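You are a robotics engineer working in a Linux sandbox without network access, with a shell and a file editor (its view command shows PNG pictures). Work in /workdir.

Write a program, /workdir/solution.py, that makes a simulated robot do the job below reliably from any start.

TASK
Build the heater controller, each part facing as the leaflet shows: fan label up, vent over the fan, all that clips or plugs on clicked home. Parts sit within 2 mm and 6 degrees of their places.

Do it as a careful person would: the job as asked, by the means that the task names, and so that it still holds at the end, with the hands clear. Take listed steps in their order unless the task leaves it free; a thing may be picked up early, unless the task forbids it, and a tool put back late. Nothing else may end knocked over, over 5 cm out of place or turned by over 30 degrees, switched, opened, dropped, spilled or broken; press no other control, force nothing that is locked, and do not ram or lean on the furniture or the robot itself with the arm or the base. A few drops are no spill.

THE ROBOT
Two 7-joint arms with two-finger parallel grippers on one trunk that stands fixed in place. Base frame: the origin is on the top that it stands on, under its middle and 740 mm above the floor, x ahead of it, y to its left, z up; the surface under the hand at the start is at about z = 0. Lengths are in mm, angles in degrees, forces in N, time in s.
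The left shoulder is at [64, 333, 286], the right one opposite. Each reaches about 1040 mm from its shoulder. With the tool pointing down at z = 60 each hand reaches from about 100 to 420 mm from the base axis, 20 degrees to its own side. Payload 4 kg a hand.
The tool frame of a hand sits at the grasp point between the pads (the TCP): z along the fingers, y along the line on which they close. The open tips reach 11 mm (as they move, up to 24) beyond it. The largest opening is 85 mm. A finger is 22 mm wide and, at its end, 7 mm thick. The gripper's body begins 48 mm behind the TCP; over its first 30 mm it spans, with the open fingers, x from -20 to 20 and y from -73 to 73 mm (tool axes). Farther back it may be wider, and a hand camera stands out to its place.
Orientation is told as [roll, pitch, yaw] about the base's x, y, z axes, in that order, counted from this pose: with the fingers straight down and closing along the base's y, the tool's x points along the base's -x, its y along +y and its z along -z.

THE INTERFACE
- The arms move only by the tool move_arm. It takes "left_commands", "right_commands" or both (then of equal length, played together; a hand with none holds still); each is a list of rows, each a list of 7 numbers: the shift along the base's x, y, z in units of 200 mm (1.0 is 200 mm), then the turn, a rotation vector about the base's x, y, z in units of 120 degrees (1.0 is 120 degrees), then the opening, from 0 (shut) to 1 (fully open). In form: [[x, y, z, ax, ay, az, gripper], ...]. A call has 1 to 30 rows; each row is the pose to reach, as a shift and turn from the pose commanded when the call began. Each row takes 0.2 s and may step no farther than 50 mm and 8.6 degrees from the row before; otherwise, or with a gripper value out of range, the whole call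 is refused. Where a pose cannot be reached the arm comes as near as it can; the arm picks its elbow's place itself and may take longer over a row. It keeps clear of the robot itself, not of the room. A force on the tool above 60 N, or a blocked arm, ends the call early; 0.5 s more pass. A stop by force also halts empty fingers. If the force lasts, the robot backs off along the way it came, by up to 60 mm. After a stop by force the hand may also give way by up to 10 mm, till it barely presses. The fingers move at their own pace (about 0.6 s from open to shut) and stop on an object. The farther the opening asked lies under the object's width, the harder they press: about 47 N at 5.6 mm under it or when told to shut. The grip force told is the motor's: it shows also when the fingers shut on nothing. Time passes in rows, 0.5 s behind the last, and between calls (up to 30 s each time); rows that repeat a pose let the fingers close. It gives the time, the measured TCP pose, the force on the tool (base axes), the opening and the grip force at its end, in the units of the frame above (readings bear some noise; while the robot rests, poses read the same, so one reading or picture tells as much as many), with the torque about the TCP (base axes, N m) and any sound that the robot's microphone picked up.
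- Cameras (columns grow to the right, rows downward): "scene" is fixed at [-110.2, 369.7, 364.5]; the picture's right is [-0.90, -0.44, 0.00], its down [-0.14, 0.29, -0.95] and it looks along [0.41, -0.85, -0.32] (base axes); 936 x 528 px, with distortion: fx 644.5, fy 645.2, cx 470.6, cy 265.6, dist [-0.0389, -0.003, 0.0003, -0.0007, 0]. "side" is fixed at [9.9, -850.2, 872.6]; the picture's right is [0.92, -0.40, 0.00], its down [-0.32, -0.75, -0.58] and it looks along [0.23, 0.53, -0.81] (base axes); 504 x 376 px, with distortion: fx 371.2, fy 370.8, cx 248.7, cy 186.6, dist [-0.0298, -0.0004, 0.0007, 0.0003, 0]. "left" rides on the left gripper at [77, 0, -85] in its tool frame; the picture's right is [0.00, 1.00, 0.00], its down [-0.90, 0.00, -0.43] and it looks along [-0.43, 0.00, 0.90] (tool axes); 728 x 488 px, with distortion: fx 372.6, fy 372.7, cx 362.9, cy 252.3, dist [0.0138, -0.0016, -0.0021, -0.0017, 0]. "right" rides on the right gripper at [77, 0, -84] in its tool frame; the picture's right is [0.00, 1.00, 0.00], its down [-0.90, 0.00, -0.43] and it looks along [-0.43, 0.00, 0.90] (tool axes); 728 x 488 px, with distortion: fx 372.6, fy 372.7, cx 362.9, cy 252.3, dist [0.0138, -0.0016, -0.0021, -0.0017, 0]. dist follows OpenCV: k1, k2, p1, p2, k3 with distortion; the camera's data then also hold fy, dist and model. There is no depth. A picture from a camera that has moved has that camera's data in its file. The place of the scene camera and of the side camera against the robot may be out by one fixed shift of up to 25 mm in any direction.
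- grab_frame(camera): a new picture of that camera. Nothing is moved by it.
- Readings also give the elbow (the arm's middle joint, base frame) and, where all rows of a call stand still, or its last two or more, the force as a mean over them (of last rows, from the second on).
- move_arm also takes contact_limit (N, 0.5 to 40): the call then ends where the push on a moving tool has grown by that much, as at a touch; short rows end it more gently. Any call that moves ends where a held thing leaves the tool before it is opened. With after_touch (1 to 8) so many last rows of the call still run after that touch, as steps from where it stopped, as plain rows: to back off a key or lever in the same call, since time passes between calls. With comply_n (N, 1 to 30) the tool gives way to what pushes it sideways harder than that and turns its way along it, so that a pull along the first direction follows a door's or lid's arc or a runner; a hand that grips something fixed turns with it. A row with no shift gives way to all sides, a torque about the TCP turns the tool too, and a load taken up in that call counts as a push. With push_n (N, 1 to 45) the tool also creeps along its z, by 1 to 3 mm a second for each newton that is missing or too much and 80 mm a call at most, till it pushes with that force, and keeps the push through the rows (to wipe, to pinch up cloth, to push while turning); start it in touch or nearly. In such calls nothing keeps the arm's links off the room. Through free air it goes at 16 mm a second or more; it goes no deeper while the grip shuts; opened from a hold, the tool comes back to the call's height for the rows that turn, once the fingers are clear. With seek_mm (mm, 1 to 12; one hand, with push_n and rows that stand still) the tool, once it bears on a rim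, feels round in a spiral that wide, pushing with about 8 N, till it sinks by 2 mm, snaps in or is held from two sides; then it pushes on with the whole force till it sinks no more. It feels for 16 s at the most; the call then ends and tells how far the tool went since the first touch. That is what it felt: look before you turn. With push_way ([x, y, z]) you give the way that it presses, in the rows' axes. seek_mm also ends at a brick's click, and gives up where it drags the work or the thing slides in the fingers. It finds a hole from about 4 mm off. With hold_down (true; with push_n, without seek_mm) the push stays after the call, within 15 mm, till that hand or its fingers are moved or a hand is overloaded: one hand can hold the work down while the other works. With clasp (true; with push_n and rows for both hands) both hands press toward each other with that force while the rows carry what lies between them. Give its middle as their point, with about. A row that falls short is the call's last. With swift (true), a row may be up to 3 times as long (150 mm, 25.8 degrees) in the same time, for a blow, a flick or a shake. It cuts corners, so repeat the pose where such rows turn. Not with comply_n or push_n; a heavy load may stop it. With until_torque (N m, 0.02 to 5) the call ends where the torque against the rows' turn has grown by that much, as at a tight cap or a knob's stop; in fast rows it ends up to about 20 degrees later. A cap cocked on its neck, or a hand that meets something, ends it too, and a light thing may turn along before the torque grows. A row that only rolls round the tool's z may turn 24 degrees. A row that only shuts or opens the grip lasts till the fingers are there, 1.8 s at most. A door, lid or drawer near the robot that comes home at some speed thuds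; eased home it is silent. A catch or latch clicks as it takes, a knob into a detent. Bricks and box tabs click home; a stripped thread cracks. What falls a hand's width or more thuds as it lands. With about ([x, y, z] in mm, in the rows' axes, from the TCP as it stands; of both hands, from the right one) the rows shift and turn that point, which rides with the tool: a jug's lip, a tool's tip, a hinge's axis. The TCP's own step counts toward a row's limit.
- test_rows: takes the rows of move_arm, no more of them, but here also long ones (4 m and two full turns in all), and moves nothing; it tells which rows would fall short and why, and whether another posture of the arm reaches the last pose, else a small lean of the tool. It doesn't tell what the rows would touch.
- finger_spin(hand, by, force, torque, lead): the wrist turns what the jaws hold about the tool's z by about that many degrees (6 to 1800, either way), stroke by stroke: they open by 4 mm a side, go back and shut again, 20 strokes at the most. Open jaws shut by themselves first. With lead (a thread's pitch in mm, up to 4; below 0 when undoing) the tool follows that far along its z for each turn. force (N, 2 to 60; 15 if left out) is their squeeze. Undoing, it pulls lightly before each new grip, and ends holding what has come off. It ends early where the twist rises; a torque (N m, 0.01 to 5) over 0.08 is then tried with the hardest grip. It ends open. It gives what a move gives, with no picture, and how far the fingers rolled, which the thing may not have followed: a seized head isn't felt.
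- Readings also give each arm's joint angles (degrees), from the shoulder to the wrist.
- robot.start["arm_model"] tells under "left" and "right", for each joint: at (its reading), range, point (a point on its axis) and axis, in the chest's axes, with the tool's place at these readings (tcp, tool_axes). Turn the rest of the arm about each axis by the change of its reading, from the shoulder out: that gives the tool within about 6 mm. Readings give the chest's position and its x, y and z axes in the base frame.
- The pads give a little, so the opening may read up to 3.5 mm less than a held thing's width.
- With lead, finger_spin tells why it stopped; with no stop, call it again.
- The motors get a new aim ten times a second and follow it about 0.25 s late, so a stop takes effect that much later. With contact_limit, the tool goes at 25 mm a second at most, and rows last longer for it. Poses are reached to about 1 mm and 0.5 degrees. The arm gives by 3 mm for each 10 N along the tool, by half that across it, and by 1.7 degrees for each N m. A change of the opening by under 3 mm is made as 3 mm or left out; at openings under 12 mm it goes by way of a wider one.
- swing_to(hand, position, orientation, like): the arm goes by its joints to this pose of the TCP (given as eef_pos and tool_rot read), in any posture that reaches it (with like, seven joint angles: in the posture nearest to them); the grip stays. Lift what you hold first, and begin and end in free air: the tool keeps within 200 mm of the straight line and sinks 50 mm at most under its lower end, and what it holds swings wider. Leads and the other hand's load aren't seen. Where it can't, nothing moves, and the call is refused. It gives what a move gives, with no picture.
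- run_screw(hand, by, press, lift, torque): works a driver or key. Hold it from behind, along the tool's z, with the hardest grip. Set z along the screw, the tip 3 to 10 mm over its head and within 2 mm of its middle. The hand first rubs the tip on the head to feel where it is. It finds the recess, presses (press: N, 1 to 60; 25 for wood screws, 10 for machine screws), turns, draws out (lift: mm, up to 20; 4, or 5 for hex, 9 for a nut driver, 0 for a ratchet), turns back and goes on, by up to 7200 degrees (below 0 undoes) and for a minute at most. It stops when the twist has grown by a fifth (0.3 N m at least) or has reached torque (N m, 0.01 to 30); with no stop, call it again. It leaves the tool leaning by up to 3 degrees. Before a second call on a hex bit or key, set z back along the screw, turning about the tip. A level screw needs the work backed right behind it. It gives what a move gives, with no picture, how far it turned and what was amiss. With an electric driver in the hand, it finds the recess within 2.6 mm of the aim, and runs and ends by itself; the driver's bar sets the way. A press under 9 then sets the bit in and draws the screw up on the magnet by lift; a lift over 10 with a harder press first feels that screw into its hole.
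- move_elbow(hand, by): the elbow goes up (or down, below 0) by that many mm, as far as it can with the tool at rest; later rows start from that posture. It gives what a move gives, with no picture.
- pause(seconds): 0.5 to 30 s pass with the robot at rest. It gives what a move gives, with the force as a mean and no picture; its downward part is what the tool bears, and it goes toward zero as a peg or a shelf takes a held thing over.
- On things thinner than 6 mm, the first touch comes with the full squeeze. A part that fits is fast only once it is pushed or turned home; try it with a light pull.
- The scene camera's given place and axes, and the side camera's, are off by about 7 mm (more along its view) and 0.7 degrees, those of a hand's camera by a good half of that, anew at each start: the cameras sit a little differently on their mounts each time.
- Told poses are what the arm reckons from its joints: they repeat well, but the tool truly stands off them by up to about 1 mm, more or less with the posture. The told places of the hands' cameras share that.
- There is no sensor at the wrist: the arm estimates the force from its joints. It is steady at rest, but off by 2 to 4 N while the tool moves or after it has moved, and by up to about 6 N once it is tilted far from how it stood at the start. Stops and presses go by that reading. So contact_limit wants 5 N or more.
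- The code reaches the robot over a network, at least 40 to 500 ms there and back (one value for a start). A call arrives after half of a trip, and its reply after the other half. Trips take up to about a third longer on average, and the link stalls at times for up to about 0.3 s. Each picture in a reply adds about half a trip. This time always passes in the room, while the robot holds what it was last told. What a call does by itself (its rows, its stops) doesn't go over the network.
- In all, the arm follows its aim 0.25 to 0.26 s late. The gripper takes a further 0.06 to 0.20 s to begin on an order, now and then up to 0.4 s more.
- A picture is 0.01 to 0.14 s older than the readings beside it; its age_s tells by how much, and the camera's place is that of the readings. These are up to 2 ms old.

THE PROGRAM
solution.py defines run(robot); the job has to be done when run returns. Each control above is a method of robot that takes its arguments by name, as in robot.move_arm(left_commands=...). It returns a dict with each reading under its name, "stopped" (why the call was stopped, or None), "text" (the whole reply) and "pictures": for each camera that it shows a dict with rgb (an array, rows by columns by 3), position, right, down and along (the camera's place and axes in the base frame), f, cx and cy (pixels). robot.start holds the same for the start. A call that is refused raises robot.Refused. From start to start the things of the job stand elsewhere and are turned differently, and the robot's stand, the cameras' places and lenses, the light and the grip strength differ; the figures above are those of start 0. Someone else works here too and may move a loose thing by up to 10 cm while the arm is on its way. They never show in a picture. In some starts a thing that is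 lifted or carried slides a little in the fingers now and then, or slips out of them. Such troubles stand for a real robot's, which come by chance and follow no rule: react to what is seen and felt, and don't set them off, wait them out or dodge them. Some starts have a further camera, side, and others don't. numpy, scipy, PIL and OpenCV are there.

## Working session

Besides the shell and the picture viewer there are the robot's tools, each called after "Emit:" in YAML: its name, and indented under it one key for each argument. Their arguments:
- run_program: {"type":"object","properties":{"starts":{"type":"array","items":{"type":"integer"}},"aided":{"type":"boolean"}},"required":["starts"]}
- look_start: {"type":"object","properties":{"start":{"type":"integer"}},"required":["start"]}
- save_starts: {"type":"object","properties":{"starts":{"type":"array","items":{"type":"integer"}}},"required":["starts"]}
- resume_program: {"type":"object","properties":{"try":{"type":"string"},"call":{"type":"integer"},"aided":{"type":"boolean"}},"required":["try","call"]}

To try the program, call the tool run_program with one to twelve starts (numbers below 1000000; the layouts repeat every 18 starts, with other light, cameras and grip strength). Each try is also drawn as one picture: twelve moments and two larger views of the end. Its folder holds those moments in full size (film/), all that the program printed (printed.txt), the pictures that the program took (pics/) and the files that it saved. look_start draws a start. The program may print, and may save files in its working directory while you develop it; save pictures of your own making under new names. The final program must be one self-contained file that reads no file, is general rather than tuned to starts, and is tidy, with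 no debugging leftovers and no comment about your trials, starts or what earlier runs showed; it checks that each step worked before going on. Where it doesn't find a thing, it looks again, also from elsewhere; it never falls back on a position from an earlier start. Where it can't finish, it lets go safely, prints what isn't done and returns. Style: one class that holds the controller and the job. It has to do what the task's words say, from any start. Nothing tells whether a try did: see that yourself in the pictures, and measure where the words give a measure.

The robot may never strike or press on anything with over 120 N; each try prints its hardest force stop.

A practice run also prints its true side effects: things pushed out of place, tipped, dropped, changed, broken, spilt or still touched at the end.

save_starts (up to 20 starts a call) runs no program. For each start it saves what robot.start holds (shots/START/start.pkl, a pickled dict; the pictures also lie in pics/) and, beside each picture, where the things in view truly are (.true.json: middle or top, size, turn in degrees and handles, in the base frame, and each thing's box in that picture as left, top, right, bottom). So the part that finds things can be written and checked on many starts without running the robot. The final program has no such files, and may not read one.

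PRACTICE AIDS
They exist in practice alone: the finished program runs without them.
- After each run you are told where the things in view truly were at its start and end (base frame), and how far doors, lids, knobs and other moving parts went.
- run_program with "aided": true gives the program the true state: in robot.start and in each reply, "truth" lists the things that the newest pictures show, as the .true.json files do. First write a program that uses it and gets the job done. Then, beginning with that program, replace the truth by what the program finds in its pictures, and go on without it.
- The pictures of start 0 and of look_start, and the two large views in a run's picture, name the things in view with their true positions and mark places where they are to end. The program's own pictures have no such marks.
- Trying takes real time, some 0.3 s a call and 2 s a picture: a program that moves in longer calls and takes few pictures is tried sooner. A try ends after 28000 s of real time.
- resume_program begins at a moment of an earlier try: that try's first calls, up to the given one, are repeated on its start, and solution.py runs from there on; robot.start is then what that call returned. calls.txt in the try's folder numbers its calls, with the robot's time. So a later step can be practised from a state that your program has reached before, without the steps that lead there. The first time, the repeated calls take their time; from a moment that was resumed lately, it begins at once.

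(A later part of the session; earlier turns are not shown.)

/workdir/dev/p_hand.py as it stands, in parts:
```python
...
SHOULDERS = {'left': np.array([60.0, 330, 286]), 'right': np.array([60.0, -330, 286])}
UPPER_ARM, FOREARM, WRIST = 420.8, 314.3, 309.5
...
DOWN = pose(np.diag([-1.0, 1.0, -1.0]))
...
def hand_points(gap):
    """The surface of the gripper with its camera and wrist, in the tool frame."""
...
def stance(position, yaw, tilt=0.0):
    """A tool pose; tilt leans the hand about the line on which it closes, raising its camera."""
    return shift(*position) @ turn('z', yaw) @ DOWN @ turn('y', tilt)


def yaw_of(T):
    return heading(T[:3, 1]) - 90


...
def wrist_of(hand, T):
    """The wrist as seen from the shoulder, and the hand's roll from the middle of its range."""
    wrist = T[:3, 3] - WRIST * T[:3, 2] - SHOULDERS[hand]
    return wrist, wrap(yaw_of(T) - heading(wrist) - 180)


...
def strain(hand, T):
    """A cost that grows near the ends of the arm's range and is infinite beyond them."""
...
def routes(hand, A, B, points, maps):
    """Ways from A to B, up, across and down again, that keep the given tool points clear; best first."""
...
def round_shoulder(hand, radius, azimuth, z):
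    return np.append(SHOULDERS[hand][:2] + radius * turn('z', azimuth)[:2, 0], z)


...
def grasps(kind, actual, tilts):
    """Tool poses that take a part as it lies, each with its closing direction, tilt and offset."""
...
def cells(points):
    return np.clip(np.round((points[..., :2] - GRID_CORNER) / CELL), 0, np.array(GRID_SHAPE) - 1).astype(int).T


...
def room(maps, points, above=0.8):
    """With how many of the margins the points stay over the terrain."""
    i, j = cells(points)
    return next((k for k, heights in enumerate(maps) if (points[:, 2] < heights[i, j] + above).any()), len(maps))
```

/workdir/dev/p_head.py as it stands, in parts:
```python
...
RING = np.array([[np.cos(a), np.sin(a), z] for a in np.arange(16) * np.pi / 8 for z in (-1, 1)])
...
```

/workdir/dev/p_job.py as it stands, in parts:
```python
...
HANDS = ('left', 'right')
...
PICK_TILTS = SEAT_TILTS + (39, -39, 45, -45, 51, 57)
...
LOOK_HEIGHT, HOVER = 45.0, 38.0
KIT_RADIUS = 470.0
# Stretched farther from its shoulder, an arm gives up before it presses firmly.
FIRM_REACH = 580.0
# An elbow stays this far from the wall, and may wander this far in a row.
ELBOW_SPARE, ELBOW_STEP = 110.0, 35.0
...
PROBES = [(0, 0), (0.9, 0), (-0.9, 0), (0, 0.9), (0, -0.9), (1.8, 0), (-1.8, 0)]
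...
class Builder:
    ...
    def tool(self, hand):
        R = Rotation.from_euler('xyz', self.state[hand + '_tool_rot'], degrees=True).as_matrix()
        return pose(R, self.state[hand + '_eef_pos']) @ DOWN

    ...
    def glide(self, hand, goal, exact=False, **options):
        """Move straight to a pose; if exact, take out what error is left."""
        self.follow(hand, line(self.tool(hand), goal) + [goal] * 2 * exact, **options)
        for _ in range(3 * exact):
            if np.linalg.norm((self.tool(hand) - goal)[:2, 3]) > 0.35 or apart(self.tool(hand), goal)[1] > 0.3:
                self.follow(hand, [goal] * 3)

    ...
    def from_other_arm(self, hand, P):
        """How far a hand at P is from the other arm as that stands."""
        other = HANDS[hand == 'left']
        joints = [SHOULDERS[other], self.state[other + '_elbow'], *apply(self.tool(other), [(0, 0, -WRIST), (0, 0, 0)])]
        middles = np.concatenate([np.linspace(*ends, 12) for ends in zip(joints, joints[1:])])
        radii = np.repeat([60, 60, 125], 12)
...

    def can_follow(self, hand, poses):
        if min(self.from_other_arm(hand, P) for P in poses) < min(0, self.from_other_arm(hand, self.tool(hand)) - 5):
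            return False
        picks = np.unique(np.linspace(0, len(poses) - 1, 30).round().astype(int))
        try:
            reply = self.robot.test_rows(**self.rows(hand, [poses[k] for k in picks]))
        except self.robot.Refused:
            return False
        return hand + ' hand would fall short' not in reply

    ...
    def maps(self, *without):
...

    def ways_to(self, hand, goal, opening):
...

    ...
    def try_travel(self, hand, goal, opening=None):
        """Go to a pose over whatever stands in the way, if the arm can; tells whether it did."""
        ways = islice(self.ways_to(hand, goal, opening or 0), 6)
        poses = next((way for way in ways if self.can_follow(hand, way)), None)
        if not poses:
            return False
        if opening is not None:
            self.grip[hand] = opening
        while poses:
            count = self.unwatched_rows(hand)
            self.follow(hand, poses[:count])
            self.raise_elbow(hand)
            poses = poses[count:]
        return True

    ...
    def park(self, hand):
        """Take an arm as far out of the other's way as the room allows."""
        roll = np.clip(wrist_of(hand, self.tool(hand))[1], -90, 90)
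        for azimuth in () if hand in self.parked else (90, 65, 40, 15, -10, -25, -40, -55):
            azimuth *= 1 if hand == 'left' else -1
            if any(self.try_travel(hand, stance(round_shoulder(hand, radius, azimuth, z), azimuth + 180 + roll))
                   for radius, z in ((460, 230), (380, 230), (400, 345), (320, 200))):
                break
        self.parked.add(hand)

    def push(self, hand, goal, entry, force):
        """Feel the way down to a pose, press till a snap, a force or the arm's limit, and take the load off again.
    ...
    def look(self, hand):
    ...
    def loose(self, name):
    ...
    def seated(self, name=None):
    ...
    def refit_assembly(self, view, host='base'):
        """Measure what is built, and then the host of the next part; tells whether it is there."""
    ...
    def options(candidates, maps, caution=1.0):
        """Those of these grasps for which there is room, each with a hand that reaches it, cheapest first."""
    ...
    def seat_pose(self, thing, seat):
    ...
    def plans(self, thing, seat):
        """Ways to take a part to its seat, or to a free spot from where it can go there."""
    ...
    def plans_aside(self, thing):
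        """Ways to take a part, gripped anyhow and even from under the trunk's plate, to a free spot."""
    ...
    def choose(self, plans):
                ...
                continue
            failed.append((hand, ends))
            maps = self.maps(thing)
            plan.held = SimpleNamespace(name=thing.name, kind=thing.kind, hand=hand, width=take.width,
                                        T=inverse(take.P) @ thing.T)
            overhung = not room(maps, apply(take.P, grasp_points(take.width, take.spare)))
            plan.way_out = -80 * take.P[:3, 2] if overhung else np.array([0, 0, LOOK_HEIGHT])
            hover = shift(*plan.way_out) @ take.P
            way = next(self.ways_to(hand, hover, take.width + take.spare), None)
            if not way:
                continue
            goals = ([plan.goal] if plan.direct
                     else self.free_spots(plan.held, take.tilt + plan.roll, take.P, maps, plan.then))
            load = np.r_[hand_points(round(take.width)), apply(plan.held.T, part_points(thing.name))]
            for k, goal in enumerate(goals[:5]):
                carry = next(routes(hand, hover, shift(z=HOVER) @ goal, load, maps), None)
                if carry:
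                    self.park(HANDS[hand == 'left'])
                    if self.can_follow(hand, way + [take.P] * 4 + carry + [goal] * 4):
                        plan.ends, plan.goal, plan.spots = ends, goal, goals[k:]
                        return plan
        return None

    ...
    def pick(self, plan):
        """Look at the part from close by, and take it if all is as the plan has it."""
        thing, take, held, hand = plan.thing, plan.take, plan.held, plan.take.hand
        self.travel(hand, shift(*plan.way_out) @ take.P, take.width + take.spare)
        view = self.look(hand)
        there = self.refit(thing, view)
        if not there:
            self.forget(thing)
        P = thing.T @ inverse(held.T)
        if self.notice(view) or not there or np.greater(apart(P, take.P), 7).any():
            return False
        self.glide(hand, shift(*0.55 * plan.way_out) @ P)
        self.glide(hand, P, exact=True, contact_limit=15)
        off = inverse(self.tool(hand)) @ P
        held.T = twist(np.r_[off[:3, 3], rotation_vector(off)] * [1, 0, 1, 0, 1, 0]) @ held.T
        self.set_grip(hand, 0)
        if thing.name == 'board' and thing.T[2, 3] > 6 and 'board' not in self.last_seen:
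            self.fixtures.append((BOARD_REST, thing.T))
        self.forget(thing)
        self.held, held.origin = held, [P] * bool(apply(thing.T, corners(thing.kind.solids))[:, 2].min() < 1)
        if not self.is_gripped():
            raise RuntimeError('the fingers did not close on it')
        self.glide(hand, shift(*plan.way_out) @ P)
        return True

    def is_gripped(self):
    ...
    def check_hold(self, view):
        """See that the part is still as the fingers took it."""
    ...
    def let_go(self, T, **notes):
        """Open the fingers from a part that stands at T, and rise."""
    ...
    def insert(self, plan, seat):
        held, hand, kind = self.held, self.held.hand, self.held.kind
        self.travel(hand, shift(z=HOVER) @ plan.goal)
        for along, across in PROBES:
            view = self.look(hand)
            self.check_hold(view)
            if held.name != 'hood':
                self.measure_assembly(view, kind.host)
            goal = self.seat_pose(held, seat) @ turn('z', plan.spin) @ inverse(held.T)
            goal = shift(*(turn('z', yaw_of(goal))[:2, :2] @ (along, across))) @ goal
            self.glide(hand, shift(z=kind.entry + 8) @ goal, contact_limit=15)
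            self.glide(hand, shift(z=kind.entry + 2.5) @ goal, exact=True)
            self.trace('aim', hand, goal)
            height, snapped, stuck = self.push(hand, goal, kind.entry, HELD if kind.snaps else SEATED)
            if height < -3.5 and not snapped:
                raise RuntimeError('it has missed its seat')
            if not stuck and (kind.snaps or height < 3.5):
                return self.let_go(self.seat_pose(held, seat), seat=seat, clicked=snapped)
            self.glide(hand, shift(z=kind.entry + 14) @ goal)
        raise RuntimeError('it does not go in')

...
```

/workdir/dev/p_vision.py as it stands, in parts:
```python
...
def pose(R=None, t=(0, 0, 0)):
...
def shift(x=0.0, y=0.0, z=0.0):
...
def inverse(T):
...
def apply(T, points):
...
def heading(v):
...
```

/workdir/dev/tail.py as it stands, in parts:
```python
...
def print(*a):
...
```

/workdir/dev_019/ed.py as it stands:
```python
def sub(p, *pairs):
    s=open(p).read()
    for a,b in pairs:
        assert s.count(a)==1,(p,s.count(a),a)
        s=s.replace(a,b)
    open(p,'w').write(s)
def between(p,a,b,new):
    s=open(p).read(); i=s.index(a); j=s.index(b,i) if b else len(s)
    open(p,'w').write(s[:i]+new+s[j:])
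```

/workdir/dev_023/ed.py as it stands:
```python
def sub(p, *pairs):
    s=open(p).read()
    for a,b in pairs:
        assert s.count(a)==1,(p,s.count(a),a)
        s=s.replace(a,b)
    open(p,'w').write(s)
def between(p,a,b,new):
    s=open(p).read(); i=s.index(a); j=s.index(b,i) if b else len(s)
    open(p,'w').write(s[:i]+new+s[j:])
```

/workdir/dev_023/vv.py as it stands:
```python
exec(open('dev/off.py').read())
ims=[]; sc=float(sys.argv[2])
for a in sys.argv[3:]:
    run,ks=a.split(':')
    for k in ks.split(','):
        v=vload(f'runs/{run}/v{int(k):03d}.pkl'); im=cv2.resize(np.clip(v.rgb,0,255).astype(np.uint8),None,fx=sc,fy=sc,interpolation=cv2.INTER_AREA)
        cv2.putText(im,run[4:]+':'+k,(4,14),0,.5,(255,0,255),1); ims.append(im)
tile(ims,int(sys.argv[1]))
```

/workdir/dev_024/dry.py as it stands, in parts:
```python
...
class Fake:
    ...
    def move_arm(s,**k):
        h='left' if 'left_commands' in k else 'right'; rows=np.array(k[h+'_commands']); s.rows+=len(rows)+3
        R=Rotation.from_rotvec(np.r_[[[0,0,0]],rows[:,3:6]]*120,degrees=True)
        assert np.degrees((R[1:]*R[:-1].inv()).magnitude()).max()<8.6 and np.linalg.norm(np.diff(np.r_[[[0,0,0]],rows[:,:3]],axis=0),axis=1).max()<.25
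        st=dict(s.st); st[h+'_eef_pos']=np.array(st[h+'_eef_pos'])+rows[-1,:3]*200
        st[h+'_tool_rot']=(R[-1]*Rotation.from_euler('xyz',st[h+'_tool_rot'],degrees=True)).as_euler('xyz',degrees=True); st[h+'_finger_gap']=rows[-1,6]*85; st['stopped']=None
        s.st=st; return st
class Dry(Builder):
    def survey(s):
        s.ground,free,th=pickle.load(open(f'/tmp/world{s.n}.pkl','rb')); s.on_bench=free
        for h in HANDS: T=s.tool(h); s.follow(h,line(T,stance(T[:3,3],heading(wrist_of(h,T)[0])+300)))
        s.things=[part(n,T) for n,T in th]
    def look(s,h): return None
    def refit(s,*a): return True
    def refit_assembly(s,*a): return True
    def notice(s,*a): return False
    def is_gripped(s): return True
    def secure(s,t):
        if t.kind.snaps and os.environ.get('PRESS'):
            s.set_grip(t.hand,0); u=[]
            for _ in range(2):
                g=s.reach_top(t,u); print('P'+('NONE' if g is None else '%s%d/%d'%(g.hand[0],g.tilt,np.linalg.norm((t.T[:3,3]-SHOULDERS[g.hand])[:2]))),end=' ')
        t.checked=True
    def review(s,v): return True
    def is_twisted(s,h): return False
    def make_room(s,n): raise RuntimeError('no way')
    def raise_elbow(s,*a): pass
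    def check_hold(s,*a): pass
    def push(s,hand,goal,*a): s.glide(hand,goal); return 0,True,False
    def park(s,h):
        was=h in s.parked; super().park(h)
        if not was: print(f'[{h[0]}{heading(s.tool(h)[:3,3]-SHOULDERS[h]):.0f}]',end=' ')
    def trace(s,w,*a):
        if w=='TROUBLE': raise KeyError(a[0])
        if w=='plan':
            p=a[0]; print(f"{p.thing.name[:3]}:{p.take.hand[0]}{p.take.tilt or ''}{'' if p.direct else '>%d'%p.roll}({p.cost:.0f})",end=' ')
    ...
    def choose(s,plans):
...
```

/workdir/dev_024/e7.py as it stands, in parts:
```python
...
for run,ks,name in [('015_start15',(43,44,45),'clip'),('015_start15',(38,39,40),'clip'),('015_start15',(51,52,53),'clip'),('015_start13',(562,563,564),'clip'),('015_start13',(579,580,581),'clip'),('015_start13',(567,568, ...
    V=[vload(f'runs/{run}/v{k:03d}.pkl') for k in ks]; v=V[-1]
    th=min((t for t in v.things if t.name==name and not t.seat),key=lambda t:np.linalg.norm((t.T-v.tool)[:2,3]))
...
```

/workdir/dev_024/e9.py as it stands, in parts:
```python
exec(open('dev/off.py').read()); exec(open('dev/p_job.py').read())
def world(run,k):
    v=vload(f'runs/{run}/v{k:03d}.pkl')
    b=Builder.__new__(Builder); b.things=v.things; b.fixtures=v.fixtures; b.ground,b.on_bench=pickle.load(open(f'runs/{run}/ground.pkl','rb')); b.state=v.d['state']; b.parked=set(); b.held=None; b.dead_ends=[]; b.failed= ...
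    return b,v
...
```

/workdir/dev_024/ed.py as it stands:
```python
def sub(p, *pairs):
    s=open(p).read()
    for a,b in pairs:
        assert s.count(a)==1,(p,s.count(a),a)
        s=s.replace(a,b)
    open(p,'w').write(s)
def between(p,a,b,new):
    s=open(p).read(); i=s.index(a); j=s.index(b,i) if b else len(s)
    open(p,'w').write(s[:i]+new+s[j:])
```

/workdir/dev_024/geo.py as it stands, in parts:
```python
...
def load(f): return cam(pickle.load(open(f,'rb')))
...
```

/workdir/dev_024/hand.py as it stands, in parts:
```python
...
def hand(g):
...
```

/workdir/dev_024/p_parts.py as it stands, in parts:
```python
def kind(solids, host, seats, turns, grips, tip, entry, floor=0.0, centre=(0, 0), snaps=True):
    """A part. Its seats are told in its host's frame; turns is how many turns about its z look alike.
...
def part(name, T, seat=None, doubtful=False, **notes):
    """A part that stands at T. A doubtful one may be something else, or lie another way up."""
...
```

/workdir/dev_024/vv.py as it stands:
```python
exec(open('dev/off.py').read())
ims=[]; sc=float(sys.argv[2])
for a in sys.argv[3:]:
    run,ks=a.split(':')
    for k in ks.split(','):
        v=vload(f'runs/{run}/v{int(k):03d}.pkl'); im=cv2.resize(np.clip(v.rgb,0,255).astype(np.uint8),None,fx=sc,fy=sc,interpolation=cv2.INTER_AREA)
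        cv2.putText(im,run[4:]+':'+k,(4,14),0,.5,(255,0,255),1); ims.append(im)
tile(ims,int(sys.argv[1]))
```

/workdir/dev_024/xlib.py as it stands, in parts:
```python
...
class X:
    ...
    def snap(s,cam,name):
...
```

View /tmp/a.png

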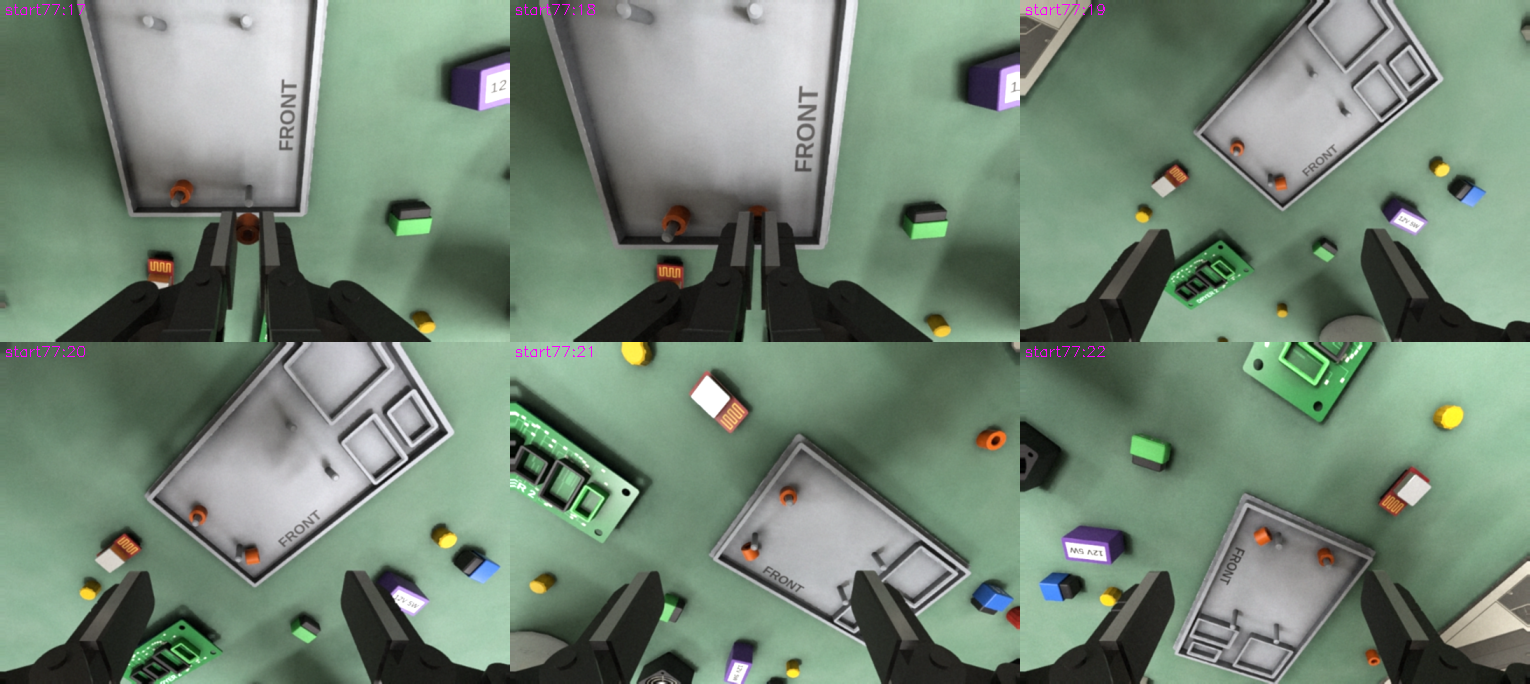

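```bash
cd /workdir && for s in 128 164 146; do awk '/^== power/{n++} n>=1' runs/028_start$s/log.txt | grep -v "^   elbow\|STOP: None *$" | cut -c1-200 | head -12; done; cat dev/mcd.py; cat dev/mc.py
```

```text
== power #858 t=1183.3 real=1965
 PLAN #866 hood right dir=0 tilt=12 cost=0.5 stage roll 0 [ 123. -115.   65.] -> [-72. 181.  65.]
  v74 refit hood s=0.71 d [-0.38  0.19  0.  ] 0.08 z 0.0
  v75 staged hood slide=0.0 q=0.58 gap 56.8
  push 5.2:0 2.1:1 0.7:0 0.2:4 -0.1:8 | left [ 0.8  -0.11  0.1 ] [-1. -1.  0.] 
  UNTWIST left [-71.5, 25.5, 27.5, 90.7, -12.4, 67.0, -72.6] [-89.2, 16.2, 1.4, 79.4, -0.4, 84.5, 0.7]
  UNTWIST right [49.0, 12.7, 30.8, 86.5, -6.3, 82.6, 46.9] [59.3, 16.2, -0.8, 79.3, 0.2, 84.5, -0.1]
  v76 INSPECT power 0.68 views 1 [ -8. -88.   0.] up [0. 0. 1.] was [0. 0. 1.]
  TROUBLE there is no way to take it there
  UNTWIST left [-89.8, 24.4, 0.5, 90.0, -0.2, 65.7, 0.4] [-88.8, 16.2, 1.9, 79.4, -0.5, 84.4, 0.7]
  UNTWIST right [54.2, 11.8, 18.0, 86.4, -3.4, 82.1, -80.8] [58.4, 16.3, -2.1, 79.2, 0.7, 84.6, -0.4]
  v78 INSPECT power 0.72 views 2 [ -8. -87.   0.] up [-0. -0.  1.] was [0. 0. 1.]
== power #1050 t=1158.0 real=2022
 PLAN #1058 hood right dir=90 tilt=-12 cost=0.3 stage roll 0 [ 128. -116.   68.] -> [-47. 199.  68.]
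  v79 refit hood s=0.59 d [ 0.42 -0.35  0.  ] 0.07 z 0.0
  v80 staged hood slide=0.1 q=0.41 gap 34.8
  push 4.8:1 2.3:2 0.9:1 -0.2:5 | left [-0.5   0.51 -0.17] [1. 0. 3.] 
  UNTWIST left [-71.5, 25.7, 27.6, 90.5, -12.6, 67.1, 101.6] [-88.9, 16.2, 1.7, 79.4, -0.4, 84.5, 0.7]
  UNTWIST right [59.8, 25.9, 29.8, 90.7, -13.6, 67.2, -77.1] [60.3, 16.2, 0.7, 79.3, -0.3, 84.5, 0.3]
  v81 INSPECT power 0.64 views 1 [ -8. -89.   0.] up [ 0. -0.  1.] was [0. 0. 1.]
  TROUBLE there is no way to take it there
  UNTWIST left [-89.8, 24.4, 0.4, 89.8, -0.1, 65.9, 0.3] [-88.8, 16.0, 1.9, 79.7, -0.5, 84.1, 0.8]
  UNTWIST right [52.0, 12.0, 15.5, 86.2, -3.3, 82.3, -81.4] [56.9, 16.5, -4.1, 79.0, 1.1, 84.9, -0.9]
  v82 INSPECT power 0.64 views 1 [ -8. -89.   0.] up [-0.  0.  1.] was [ 0. -0.  1.]
== power #933 t=1261.1 real=1900
 PLAN #940 hood left dir=90 tilt=0 cost=0.1 stage roll 0 [ 125. -119.   67.] -> [326. 530.  67.]
  v70 refit hood s=0.65 d [0.51 0.43 0.  ] 0.08 z 0.0
  v71 staged hood slide=-0.2 q=0.49 gap 34.8
  push 5.1:2 3.3:3 0.9:3 -0.2:7 | left [ 1.25 -0.25 -0.2 ] [-1. -0.  4.] 
 PLAN #965 power left dir=180 tilt=0 cost=5.6 stage roll 0 [ -9. -88.  34.] -> [392. 140.  34.]
  v72 refit power s=0.37 d [ 0.72 -2.69  0.  ] 0.57 z 0.0
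  v73 NOTICED power 0.54 [ -8. -88.   0.] up [0. 0. 1.]
  v76 INSPECT power 0.60 views 3 [ -8. -88.   0.] up [0. 0. 1.] was [0. 0. 1.]
 PLAN #992 power left dir=180 tilt=0 cost=5.5 stage roll 0 [ -8. -88.  34.] -> [392. 140.  34.]
  v77 refit power s=0.33 d [-0.1  -0.29  0.  ] -0.18 z 0.0
  v78 staged power slide=-1.8 q=0.67 gap 20.0
src=open('dev/mc.py').read(); import sys; l=int(sys.argv[1]); sys.argv=['',0,0]; exec(src[:src.index('for l in map')])
class D(MC):
    def trace(s,w,*a):
        if w=='plan': p=a[0]; print(p.thing.name,p.take.hand,p.take.tilt,p.direct,p.take.P[:3,3].round(),p.goal[:3,3].round())
        if w=='TROUBLE': raise KeyError
    def plans(s,th,seat):
        s.seat=seat; return super().plans(th,seat)
b=D(Fake(pickle.load(open(f'shots/{l}/start.pkl','rb')))); b.dir=dirs[l]
try: b.build()
except KeyError:
    name,seat=b.open_seats()[0]; th=b.loose(name)[0]; maps=b.maps(th); print(name,seat,b.seat_pose(th,seat)[:3,3])
    ends=b.options(grasps(th.kind,b.seat_pose(th,seat),SEAT_TILTS),maps,.35)
    print([(o.hand[0],o.direction,o.tilt,round(o.cost,1),round(yaw_of(o.P))) for o in ends[:12]],len(ends))
    for h in HANDS: print(h,b.tool(h)[:3,3].round(),round(tilt_of(b.tool(h))),round(yaw_of(b.tool(h))),b.parked,b.state[h+'_elbow'],strain(h,b.tool(h)))
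    b.failed=[]; P=sorted(b.plans(th,seat),key=lambda p:p.cost)
    for p in P[:6]+[p for p in P if p.take.hand=='right'][:4]:
        t=p.take; way=next(b.ways_to(t.hand,shift(z=45)@t.P,t.width+8),None); held=inverse(t.P)@th.T
        load=np.r_[hand_points(round(t.width)),apply(held,part_points(name))]
        carry=p.goal is not None and next(routes(t.hand,shift(z=45)@t.P,shift(z=38)@p.goal,load,maps),None)
        print(t.hand,t.tilt,round(p.cost,1),p.goal is not None,bool(way),bool(carry),carry and min(b.from_other_arm(t.hand,Q) for Q in carry+[p.goal]))
import sys,copy,glob,io,contextlib
src=open('dev/dry.py').read(); exec(src[:src.index("import os\nif os.environ.get('DBG')")])
SEED=int(sys.argv[1]); N=int(sys.argv[2]); rng=np.random.default_rng(SEED)
class MC(Dry):
    def survey(s):
        s.ground,s.on_bench=pickle.load(open(s.dir+'/ground.pkl','rb'))
        d=pickle.load(open(sorted(glob.glob(s.dir+'/s0*.pkl'))[0],'rb'))
        for h in HANDS:
            T=s.tool(h); out=T[:3,3]-SHOULDERS[h]; T=pose(T[:3,:3],round_shoulder(h,np.clip(np.hypot(*out[:2]),370,430),heading(out),370))
            s.follow(h,line(s.tool(h),T)); s.follow(h,line(T,stance(T[:3,3],heading(wrist_of(h,T)[0])+300)))
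        s.things=[part(t.name,t.T) for t in d['things']]
    make_room=Builder.make_room
    def untwist(s,h): pass
    def inspect(s,t): t.doubtful=False; return True
    def park(s,h): Builder.park(s,h)
    def trace(s,w,*a):
        if w=='TROUBLE': s.log.append('T:'+str(a[0])[:24])
        if w=='plan': p=a[0]; s.log.append(f"{p.thing.name[:3]}:{p.take.hand[0]}{p.take.tilt or ''}{'' if p.direct else '>%d'%p.roll}")
    def fit(s,name,seat):
        for _ in range(N):
            c=copy.copy(s); c.robot=copy.deepcopy(s.robot); c.things=[copy.copy(t) for t in s.things]
            for k in('grip','parked','fixtures','last_seen','refuted'): setattr(c,k,copy.copy(getattr(s,k)))
            L=c.loose(name); th=L[rng.integers(len(L))]; maps=terrain(c.ground,c.scene(th)+[(POSTS[:4],np.eye(4))])
            for _ in range(200):
                T=nudged(th.T,np.r_[turn('z',rng.uniform(0,360))[:2,0]*rng.uniform(30,100),0,0,0,rng.uniform(-40,40)])
                if name=='board': T=shift(z=-T[2,3])@T
                pts=apply(T,part_points(name)); i,j=cells(pts)
                if (maps[3][i,j]<1).all() and c.on_bench[i//4,j//4].all(): break
            else: continue
            th.T=T
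            if name=='board': c.last_seen['board']=T[:3,3]
            rest=[t for t in L if t is not th]
            c.loose=lambda n,c=c,rest=rest: [t for t in Builder.loose(c,n) if not any(t is r for r in rest)]
            c.log=[]; MC.count+=1
            try:
                Builder.fit(c,name,seat)
                if len(c.log)>4 or any('T:' in l or l[:3]!=name[:3] for l in c.log): print('  hard',s.dir[5:],name,T[:3,3].round(),' '.join(c.log),flush=True)
            except RuntimeError as e:
                print('  FAIL',s.dir[5:],name,T[:3,3].round(),round(heading(T[:3,2] if name in LYING else T[:3,0])),' '.join(c.log)[:200],flush=True)
                pickle.dump((s.dir,name,seat,[(t.name,t.T,t.seat) for t in s.things],T),open(f'/tmp/mcfail_{SEED}_{MC.count}.pkl','wb'))
        s.log=[]; Builder.fit(s,name,seat)
MC.count=0
dirs={}
for d in sorted(glob.glob('runs/019_*'))+sorted(glob.glob('runs/023_*')): dirs[int(d.split('start')[1])%18]=d
for l in map(int,sys.argv[3:]):
    if l not in dirs: print('no world',l); continue
    t=time.time(); b=MC(Fake(pickle.load(open(f'shots/{l}/start.pkl','rb')))); b.dir=dirs[l]
    try: b.build()
    except RuntimeError as e: print('BASE FAIL',l,e,b.log)
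    print('layout',l,'samples',MC.count,'real',round(time.time()-t),flush=True)
```

```bash
cd /workdir && cat > dev/snap.py <<'EOF'
import sys,pickle,glob,time,os
src=open('dev/dry.py').read(); exec(src[:src.index('class Dry')])
np.set_printoptions(suppress=True,precision=1,linewidth=200)
def at_view(run,k,cls=None):
    """a Builder as it stood at view k"""
    v=pickle.load(open(f'runs/{run}/v{k:03d}.pkl','rb')); st=dict(v['state']); st['pictures']={h:dict(right=[1,0,0],down=[0,1,0],along=[0,0,1],position=[0,0,0]) for h in HANDS}
    b=(cls or Builder)(Fake(st)); b.ground,b.on_bench=pickle.load(open(f'runs/{run}/ground.pkl','rb')); b.mount=v['mount']; b.fixtures=v['fixtures']
    b.things=[part(n,T,s) for n,T,s in v['things']]
    for t in b.things: t.checked=bool(t.seat)
    return b
EOF
cat > /tmp/p.py <<'EOF'
exec(open('dev/snap.py').read())
for run,k in(('028_start128',77),('028_start164',82),('028_start146',74)):
    b=at_view(run,k); th=b.loose('power')[0]; maps=b.maps(th); print(run,th.T[:3,3],heading(th.T[:3,0]))
    o=b.options(grasps(th.kind,th.T,PICK_TILTS),maps); print([(x.hand[0],x.direction,x.tilt,x.offset,round(x.cost,1)) for x in o[:14]],len(o))
    pa=b.plans_aside(th); print('aside',[(p.take.hand[0],round(yaw_of(p.take.P)),p.take.tilt,p.take.offset,round(p.cost,1)) for p in pa[:14]],len(pa))
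    print('maps',[ (h,round(float(b.ground[tuple(cells(th.T[:3,3]+d))]))) for h,d in enumerate(RING[::2]*(70,70,0))])
    r=b.choose(b.plans(th,th.kind.seats[0])); print('choose',r and (r.take.hand,r.take.tilt)); r=b.choose(pa); print('choose aside',r and (r.take.hand,r.take.tilt))
EOF
python3 /tmp/p.py; python3 dev/vv.py 3 0.7 028_start128:76,77,78 028_start146:72,74,77; grep -n "test_rows" runs/028_start128/log.txt | cut -c1-200 | tail -4
```

```text
028_start128 [ -8.2 -87.7   0. ] 170.39445127003066
[('l', 0, 0, 0, np.float64(0.3)), ('l', 0, -6, 0, np.float64(0.4)), ('l', 0, -12, 0, np.float64(0.6)), ('l', 0, 0, 3.5, np.float64(0.6)), ('l', 0, -18, 0, np.float64(0.7)), ('l', 0, -6, -3.5, np.float64(0.8)), ('l', 0, -6, 3.5, np.float64(0.8)), ('l', 0, -25, 0, np.float64(0.9)), ('l', 0, 0, -3.5, np.float64(0.9)), ('l', 0, -12, -3.5, np.float64(0.9)), ('l', 0, -12, 3.5, np.float64(0.9)), ('l', 0, -18, -3.5, np.float64(1.1)), ('l', 0, -18, 3.5, np.float64(1.1)), ('l', 0, -32, 0, np.float64(1.1))] 19
aside [('l', 80, 0, 0, np.float64(0.3)), ('l', 80, -15, 0, np.float64(0.6)), ('l', 80, -15, 0, np.float64(0.6)), ('l', 80, 0, 4, np.float64(0.7)), ('l', 80, 0, 4, np.float64(0.7)), ('l', 80, 0, -4, np.float64(1.0)), ('l', 80, -30, 0, np.float64(1.0)), ('l', 80, -30, 0, np.float64(1.0)), ('l', 80, -15, -4, np.float64(1.0)), ('l', 80, -15, -4, np.float64(1.0)), ('l', 80, -15, 4, np.float64(1.0)), ('l', 80, -15, 4, np.float64(1.0)), ('l', 80, 0, 8, np.float64(1.1)), ('l', 80, 0, 8, np.float64(1.1))] 52
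maps [(0, 0), (1, 0), (2, 0), (3, 0), (4, 0), (5, 0), (6, 0), (7, 0), (8, 0), (9, 0), (10, 0), (11, 0), (12, 0), (13, 0), (14, 0), (15, 0)]Traceback (most recent call last):
  File "/tmp/p.py", line 7, in <module>
    r=b.choose(b.plans(th,th.kind.seats[0])); print('choose',r and (r.take.hand,r.take.tilt)); r=b.choose(pa); print('choose aside',r and (r.take.hand,r.take.tilt))
  File "<string>", line 1729, in choose
  File "<string>", line 1374, in park
  File "<string>", line 1374, in <genexpr>
  File "<string>", line 1361, in try_travel
  File "<string>", line 1326, in raise_elbow
AttributeError: 'Fake' object has no attribute 'move_elbow'
```

View /tmp/a.png

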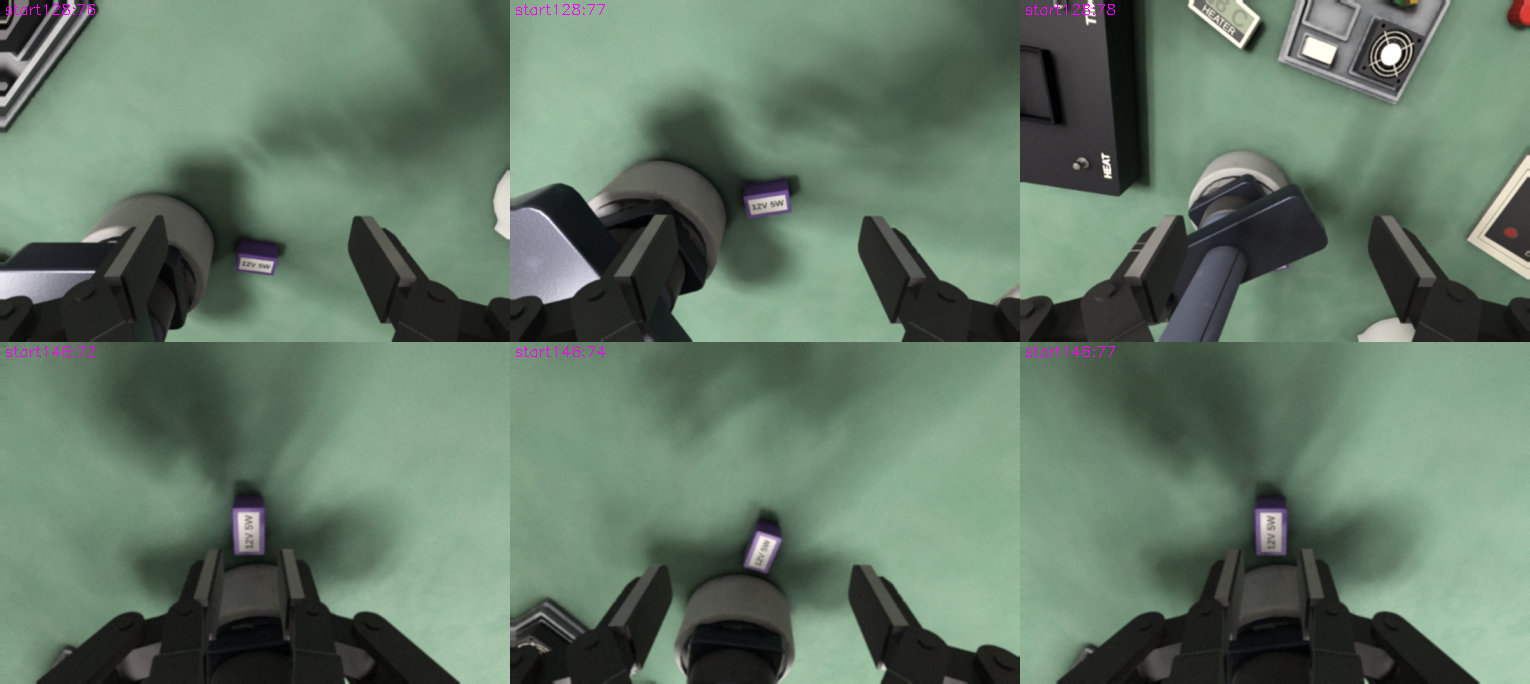

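```bash
cd /workdir && python3 - <<'EOF'
s=open('dev/dry.py').read()
s=s.replace("        s.st=st; return st\n","""        s.st=st; s.elbow(h); return st
    def elbow(s,h):
        st=s.st; T=pose(Rotation.from_euler('xyz',st[h+'_tool_rot'],degrees=True).as_matrix(),st[h+'_eef_pos'])@DOWN; w=wrist_of(h,T)[0]; sp=np.linalg.norm(w); o=np.hypot(*w[:2])
        r=np.arctan2(w[2],o)+np.arccos(np.clip((UPPER_ARM**2+sp**2-FOREARM**2)/(2*UPPER_ARM*sp),-1,1)); st[h+'_elbow']=SHOULDERS[h]+UPPER_ARM*np.append(np.cos(r)*w[:2]/o,np.sin(r)); st[h+'_joint angles']=[0,30,0,80,0,80,0]
    def move_elbow(s,hand,by): s.st=dict(s.st); s.elbow(hand); return s.st
""")
open('dev/dry.py','w').write(s)
EOF
sed -n '/^858 /,/^935 /p' runs/028_start128/calls.txt | awk '{print $4}' | uniq -c | tr '\n' ';'; echo; cat > /tmp/p.py <<'EOF'
exec(open('dev/snap.py').read())
class B(Builder):
    def can_follow(s,hand,poses):
        d=[s.from_other_arm(hand,P) for P in poses]; r=super().can_follow(hand,poses); print('   can_follow',hand,r,round(min(d)),poses[int(np.argmin(d))][:3,3].round(),'now',round(s.from_other_arm(hand,s.tool(hand)))); return r
for run,k in(('028_start128',77),('028_start164',82),('028_start146',74)):
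    b=at_view(run,k,B); th=b.loose('power')[0]; maps=b.maps(th); print(run,th.T[:3,3],heading(th.T[:3,0]),[b.tool(h)[:3,3].round() for h in HANDS])
    r=b.choose(b.plans(th,th.kind.seats[0])); print('choose',r and (r.take.hand,r.take.tilt,r.take.direction,r.goal[:3,3]),[b.tool(h)[:3,3].round() for h in HANDS]); 
    r=b.choose(b.plans_aside(th)); print('choose aside',r and (r.take.hand,r.take.tilt))
EOF
python3 /tmp/p.py
```

```text
      1 grab_frame;      1 test_rows;      4 move_arm;      1 move_elbow;      1 move_arm;      2 test_rows;      4 move_arm;      1 pause;      1 grab_frame;      7 move_arm;      1 test_rows;     10 move_arm;      1 pause;      1 grab_frame;      9 move_arm;      1 test_rows;      7 move_arm;      1 swing_to;      1 test_rows;      2 move_arm;      1 swing_to;      1 test_rows;      4 move_arm;      1 pause;      1 grab_frame;      1 test_rows;      8 move_arm;      1 swing_to;      1 test_rows;      2 move_arm;
028_start128 [ -8.2 -87.7   0. ] 170.39445127003066 [array([ 60., 790., 230.]), array([ 20., -97., 103.])]
   can_follow right True 288 [140. -36. 230.] now 354
   can_follow left False -108 [341.  31. 163.] now 732
   can_follow left False -108 [341.  31. 163.] now 732
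   can_follow left False -108 [341.  31. 163.] now 732
   can_follow left False -108 [341.  31. 163.] now 732
   can_follow left False -108 [341.  31. 163.] now 732
choose None [array([ 60., 790., 230.]), array([366., -73., 345.])]
   can_follow left False -109 [341.  31. 166.] now 732
   can_follow left False -109 [341.  31. 166.] now 732
   can_follow left False -109 [341.  31. 166.] now 732
   can_follow left False -109 [341.  31. 166.] now 732
   can_follow left False -109 [341.  31. 166.] now 732
   can_follow left False -120 [244. -42. 162.] now 732
   can_follow left False -120 [244. -42. 162.] now 732
   can_follow left False -120 [244. -42. 162.] now 732
   can_follow left False -120 [244. -42. 162.] now 732
   can_follow left False -120 [244. -42. 162.] now 732
   can_follow left False -118 [120. -92. 133.] now 732
   can_follow left False -118 [120. -92. 133.] now 732
   can_follow left False -118 [120. -92. 133.] now 732
   can_follow left False -118 [120. -92. 133.] now 732
   can_follow left False -118 [120. -92. 133.] now 732
choose aside None
028_start164 [ -8.2 -88.6   0. ] 169.7521812897598 [array([ 60., 791., 230.]), array([ 81., -88., 102.])]
   can_follow right True 309 [180. -49. 211.] now 341
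   can_follow left False -108 [342.  31. 163.] now 732
   can_follow left False -108 [342.  31. 163.] now 732
   can_follow left False -108 [342.  31. 163.] now 732
   can_follow left False -108 [342.  31. 163.] now 732
   can_follow left False -108 [342.  31. 163.] now 732
   can_follow left False -106 [261.  18. 148.] now 732
   can_follow left False -106 [261.  18. 148.] now 732
   can_follow left False -106 [261.  18. 148.] now 732
   can_follow left False -106 [261.  18. 148.] now 732
   can_follow left False -108 [307.  22. 171.] now 732
   can_follow left False -113 [116. -94. 132.] now 732
   can_follow left False -113 [116. -94. 132.] now 732
   can_follow left False -120 [107. -82. 133.] now 732
   can_follow left False -116 [161. -71. 133.] now 732
   can_follow left False -116 [ 194. -120.  108.] now 732
choose None [array([ 60., 791., 230.]), array([366., -73., 345.])]
   can_follow left False -109 [342.  31. 166.] now 732
   can_follow left False -109 [342.  31. 166.] now 732
   can_follow left False -109 [342.  31. 166.] now 732
   can_follow left False -109 [342.  31. 166.] now 732
   can_follow left False -109 [342.  31. 166.] now 732
   can_follow left False -121 [246. -42. 162.] now 732
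   can_follow left False -121 [246. -42. 162.] now 732
   can_follow left False -121 [246. -42. 162.] now 732
   can_follow left False -121 [246. -42. 162.] now 732
   can_follow left False -121 [246. -42. 162.] now 732
   can_follow left False -114 [159. -87. 136.] now 732
   can_follow left False -114 [159. -87. 136.] now 732
   can_follow left False -114 [159. -87. 136.] now 732
   can_follow left False -114 [159. -87. 136.] now 732
   can_follow left False -114 [159. -87. 136.] now 732
choose aside None
028_start146 [ -7.9 -88.3   0. ] 170.21169763947898 [array([  -2., -118.,  102.]), array([ 422., -161.,  345.])]
   can_follow right True 234 [ 423. -161.  345.] now 233
   can_follow left True 26 [280.  -2.  90.] now 101
choose ('left', 0, 0, array([392.2, 140.2,  34.3])) [array([  -2., -118.,  102.]), array([ 423., -161.,  345.])]
   can_follow left True 67 [ -10. -166.   97.] now 101
choose aside ('left', 0)
```

```bash
cd /workdir && cat > /tmp/e.py <<'EOF'
exec(open('dev/ed.py').read())
sub('dev/p_job.py',
('''    def can_follow(self, hand, poses):
        if min(self.from_other_arm(hand, P) for P in poses) < min(0, self.from_other_arm(hand, self.tool(hand)) - 5):
            return False
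''','''    def past_other_arm(self, hand, ways):
        """Those of these ways that keep clear of the other arm."""
        least = min(0, self.from_other_arm(hand, self.tool(hand)) - 5)
        return (way for way in islice(ways, 28) if all(self.from_other_arm(hand, P) >= least for P in way[::-1]))

    def can_follow(self, hand, poses):
'''),
("""        ways = islice(self.ways_to(hand, goal, opening or 0), 6)
""","""        ways = islice(self.past_other_arm(hand, self.ways_to(hand, goal, opening or 0)), 6)
"""),
('''        roll = np.clip(wrist_of(hand, self.tool(hand))[1], -90, 90)
        for azimuth in () if hand in self.parked else (90, 65, 40, 15, -10, -25, -40, -55):
            azimuth *= 1 if hand == 'left' else -1
            if any(self.try_travel(hand, stance(round_shoulder(hand, radius, azimuth, z), azimuth + 180 + roll))
                   for radius, z in ((460, 230), (380, 230), (400, 345), (320, 200))):
                break
        self.parked.add(hand)
''','''        if hand in self.parked:
            return
        maps, present = self.maps(), np.clip(wrist_of(hand, self.tool(hand))[1], -90, 90)
        azimuths = np.array([90, 65, 40, 15, -10, -18, -25, -32, -40, -55]) * (1 if hand == 'left' else -1)
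        for azimuth, roll, (radius, z) in product(azimuths, (present, 0, 90, -90), PARKING):
            P = stance(round_shoulder(hand, radius, azimuth, z), azimuth + 180 + roll)
            if room(maps, apply(P, hand_points(85)), 12) > 2 and self.try_travel(hand, P):
                break
        self.parked.add(hand)
'''),
("KIT_RADIUS = 470.0\n","KIT_RADIUS = 470.0\n# Where an idle hand may wait: how far out from its shoulder, and how high.\nPARKING = ((460, 230), (380, 230), (400, 345), (320, 200))\n"),
("""            way = next(self.ways_to(hand, hover, take.width + take.spare), None)
            if not way:
                continue
""","""            if not any(self.ways_to(hand, hover, take.width + take.spare)):
                continue
"""),
("""                carry = next(routes(hand, hover, shift(z=HOVER) @ goal, load, maps), None)
                if carry:
                    self.park(HANDS[hand == 'left'])
                    if self.can_follow(hand, way + [take.P] * 4 + carry + [goal] * 4):
""","""                if any(routes(hand, hover, shift(z=HOVER) @ goal, load, maps)):
                    self.park(HANDS[hand == 'left'])
                    legs = (self.ways_to(hand, hover, take.width + take.spare),
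                            routes(hand, hover, shift(z=HOVER) @ goal, load, maps))
                    way, carry = (next(self.past_other_arm(hand, leg), None) for leg in legs)
                    if way and carry and self.can_follow(hand, way + [take.P] * 4 + carry + [goal] * 4):
"""),
('''        for along, across in PROBES:
            view = self.look(hand)
            self.check_hold(view)
''','''        view = self.look(hand)
        for along, across in PROBES:
            self.check_hold(view)
'''),
('''            if not stuck and (kind.snaps or height < 3.5):
                return self.let_go(self.seat_pose(held, seat), seat=seat, clicked=snapped)
            self.glide(hand, shift(z=kind.entry + 14) @ goal)
        raise''','''            if not snapped and (stuck or (height > 3.5 and not kind.snaps)):
                self.glide(hand, shift(z=kind.entry + 14) @ goal)
                view = self.look(hand)
                if held.name == 'hood' or not self.is_gripped() or self.refit_assembly(view):
                    continue
                stuck = True
            if stuck:
                # It went in as the load came off, and the work now hangs from it.
                self.glide(hand, shift(z=3) @ goal, contact_limit=15)
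                self.push(hand, goal, 0, 5)
            return self.let_go(self.seat_pose(held, seat), seat=seat, clicked=snapped)
        raise'''))
EOF
python3 /tmp/e.py && cat > /tmp/p.py <<'EOF'
exec(open('dev/snap.py').read())
for run,k in(('028_start128',77),('028_start164',82),('028_start146',74)):
    b=at_view(run,k); th=b.loose('power')[0]; maps=b.maps(th); print(run,th.T[:3,3],heading(th.T[:3,0]),[b.tool(h)[:3,3].round() for h in HANDS]); t=time.time()
    r=b.choose(b.plans(th,th.kind.seats[0])); print('choose',r and (r.take.hand,r.take.tilt,r.take.direction,r.goal[:3,3]),[b.tool(h)[:3,3].round() for h in HANDS],round(time.time()-t,1)); 
b=at_view('028_start77',26); th=[t for t in b.loose('spacer') if t.T[2,3]>5][0]; B=inverse(b.seated('base')[0].T); print((B@th.T).round(2))
EOF
python3 /tmp/p.py
```

```text
028_start128 [ -8.2 -87.7   0. ] 170.39445127003066 [array([ 60., 790., 230.]), array([ 20., -97., 103.])]
choose ('left', 0, 0, array([392.2, 140.2,  34.3])) [array([ 60., 790., 230.]), array([ 423., -161.,  345.])] 0.7
028_start164 [ -8.2 -88.6   0. ] 169.7521812897598 [array([ 60., 791., 230.]), array([ 81., -88., 102.])]
choose None [array([ 60., 791., 230.]), array([ 399., -118.,  345.])] 31.5
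028_start146 [ -7.9 -88.3   0. ] 170.21169763947898 [array([  -2., -118.,  102.]), array([ 422., -161.,  345.])]
choose ('left', 0, 0, array([392.2, 140.2,  34.3])) [array([  -2., -118.,  102.]), array([ 423., -161.,  345.])] 0.3
[[  0.   -0.6   0.8 -75.4]
 [  0.   -0.8  -0.6 -29.4]
 [  1.    0.    0.   10.8]
 [  0.    0.    0.    1. ]]
```

```bash
cd /workdir && cat > /tmp/p.py <<'EOF'
exec(open('dev/snap.py').read())
b=at_view('028_start164',82); th=b.loose('power')[0]; maps=b.maps(th)
take=b.options(grasps(th.kind,th.T,PICK_TILTS),maps)[0]; hover=shift(z=45)@take.P
ways=list(islice(b.ways_to('left',hover,42),28)); print(len(ways))
maps=b.maps()
for az in (10,18,25,32,40,47,55):
  for rad,z in ((460,230),(380,230),(400,345),(320,200),(480,345),(560,345),(400,450),(480,450)):
    row=[]
    for roll in (0,90,-90):
        P=stance(round_shoulder('right',rad,az,z),az+180+roll)
        if not np.isfinite(strain('right',P)) or not room(maps,apply(P,hand_points(85)),12): continue
        st=b.robot.st; st['right_eef_pos']=P[:3,3]; st['right_tool_rot']=Rotation.from_matrix((P@inverse(DOWN))[:3,:3]).as_euler('xyz',degrees=True); b.robot.elbow('right'); b.state=st
        O=apply(P,hand_points(85)[::6])
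        row.append((roll,room(maps,apply(P,hand_points(85)),12),round(max(min(b.from_other_arm('left',Q) for Q in w) for w in ways)),round(max(min(cdist(apply(Q,hand_points(50)[::6]),O).min() for Q in w) for w in ways))))
    if row: print(az,rad,z,row)
EOF
python3 /tmp/p.py
```

```text
28
25 400 345 [(90, 2, 27, 94)]
25 400 450 [(90, 2, 70, 103)]
32 400 345 [(0, 4, -16, 61), (90, 4, -16, 46), (-90, 2, -16, 90)]
32 480 345 [(0, 4, -2, 77), (90, 4, -2, 71)]
32 560 345 [(90, 4, 27, 106)]
32 400 450 [(0, 4, 23, 72), (90, 4, 23, 63), (-90, 2, 23, 115)]
32 480 450 [(0, 4, 46, 95), (90, 4, 46, 78)]
40 460 230 [(90, 4, -77, 6)]
40 380 230 [(90, 4, -86, 4)]
40 400 345 [(0, 4, -63, 17), (90, 4, -63, 10), (-90, 4, -63, 40)]
40 320 200 [(90, 4, -88, 7)]
40 480 345 [(0, 4, -60, 21), (90, 4, -60, 16), (-90, 4, -60, 47)]
40 560 345 [(0, 4, -43, 37), (90, 4, -43, 38), (-90, 4, -43, 60)]
40 400 450 [(0, 4, -31, 18), (90, 4, -31, 33), (-90, 4, -31, 68)]
40 480 450 [(0, 4, -18, 32), (90, 4, -18, 30), (-90, 4, -18, 72)]
47 460 230 [(0, 4, -116, 3), (90, 4, -116, 3), (-90, 4, -116, 4)]
47 380 230 [(0, 4, -114, 3), (90, 4, -114, 4), (-90, 4, -114, 4)]
47 400 345 [(0, 4, -102, 3), (90, 4, -102, 3), (-90, 4, -102, 4)]
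47 320 200 [(0, 4, -114, 4), (90, 4, -114, 4), (-90, 4, -114, 6)]
47 480 345 [(0, 4, -107, 3), (90, 4, -107, 3), (-90, 4, -107, 8)]
47 560 345 [(0, 4, -100, 3), (90, 4, -100, 6), (-90, 4, -100, 11)]
47 400 450 [(0, 4, -79, 4), (90, 4, -79, 29), (-90, 4, -79, 26)]
47 480 450 [(0, 4, -74, 4), (90, 4, -74, 15), (-90, 4, -74, 26)]
55 460 230 [(0, 4, -92, 3), (90, 4, -92, 3), (-90, 4, -92, 4)]
55 380 230 [(0, 4, -118, 2), (90, 4, -118, 2), (-90, 4, -118, 3)]
55 400 345 [(0, 4, -111, 3), (90, 4, -111, 4), (-90, 4, -111, 3)]
55 320 200 [(0, 4, -115, 2), (90, 4, -115, 3), (-90, 4, -115, 3)]
55 480 345 [(0, 4, -85, 3), (90, 4, -85, 5), (-90, 4, -85, 3)]
55 560 345 [(0, 4, -70, 3), (90, 4, -70, 15), (-90, 4, -70, 3)]
55 400 450 [(0, 4, -107, 4), (90, 4, -107, 5), (-90, 4, -107, 3)]
55 480 450 [(0, 4, -78, 4), (90, 4, -78, 7), (-90, 4, -78, 5)]
```

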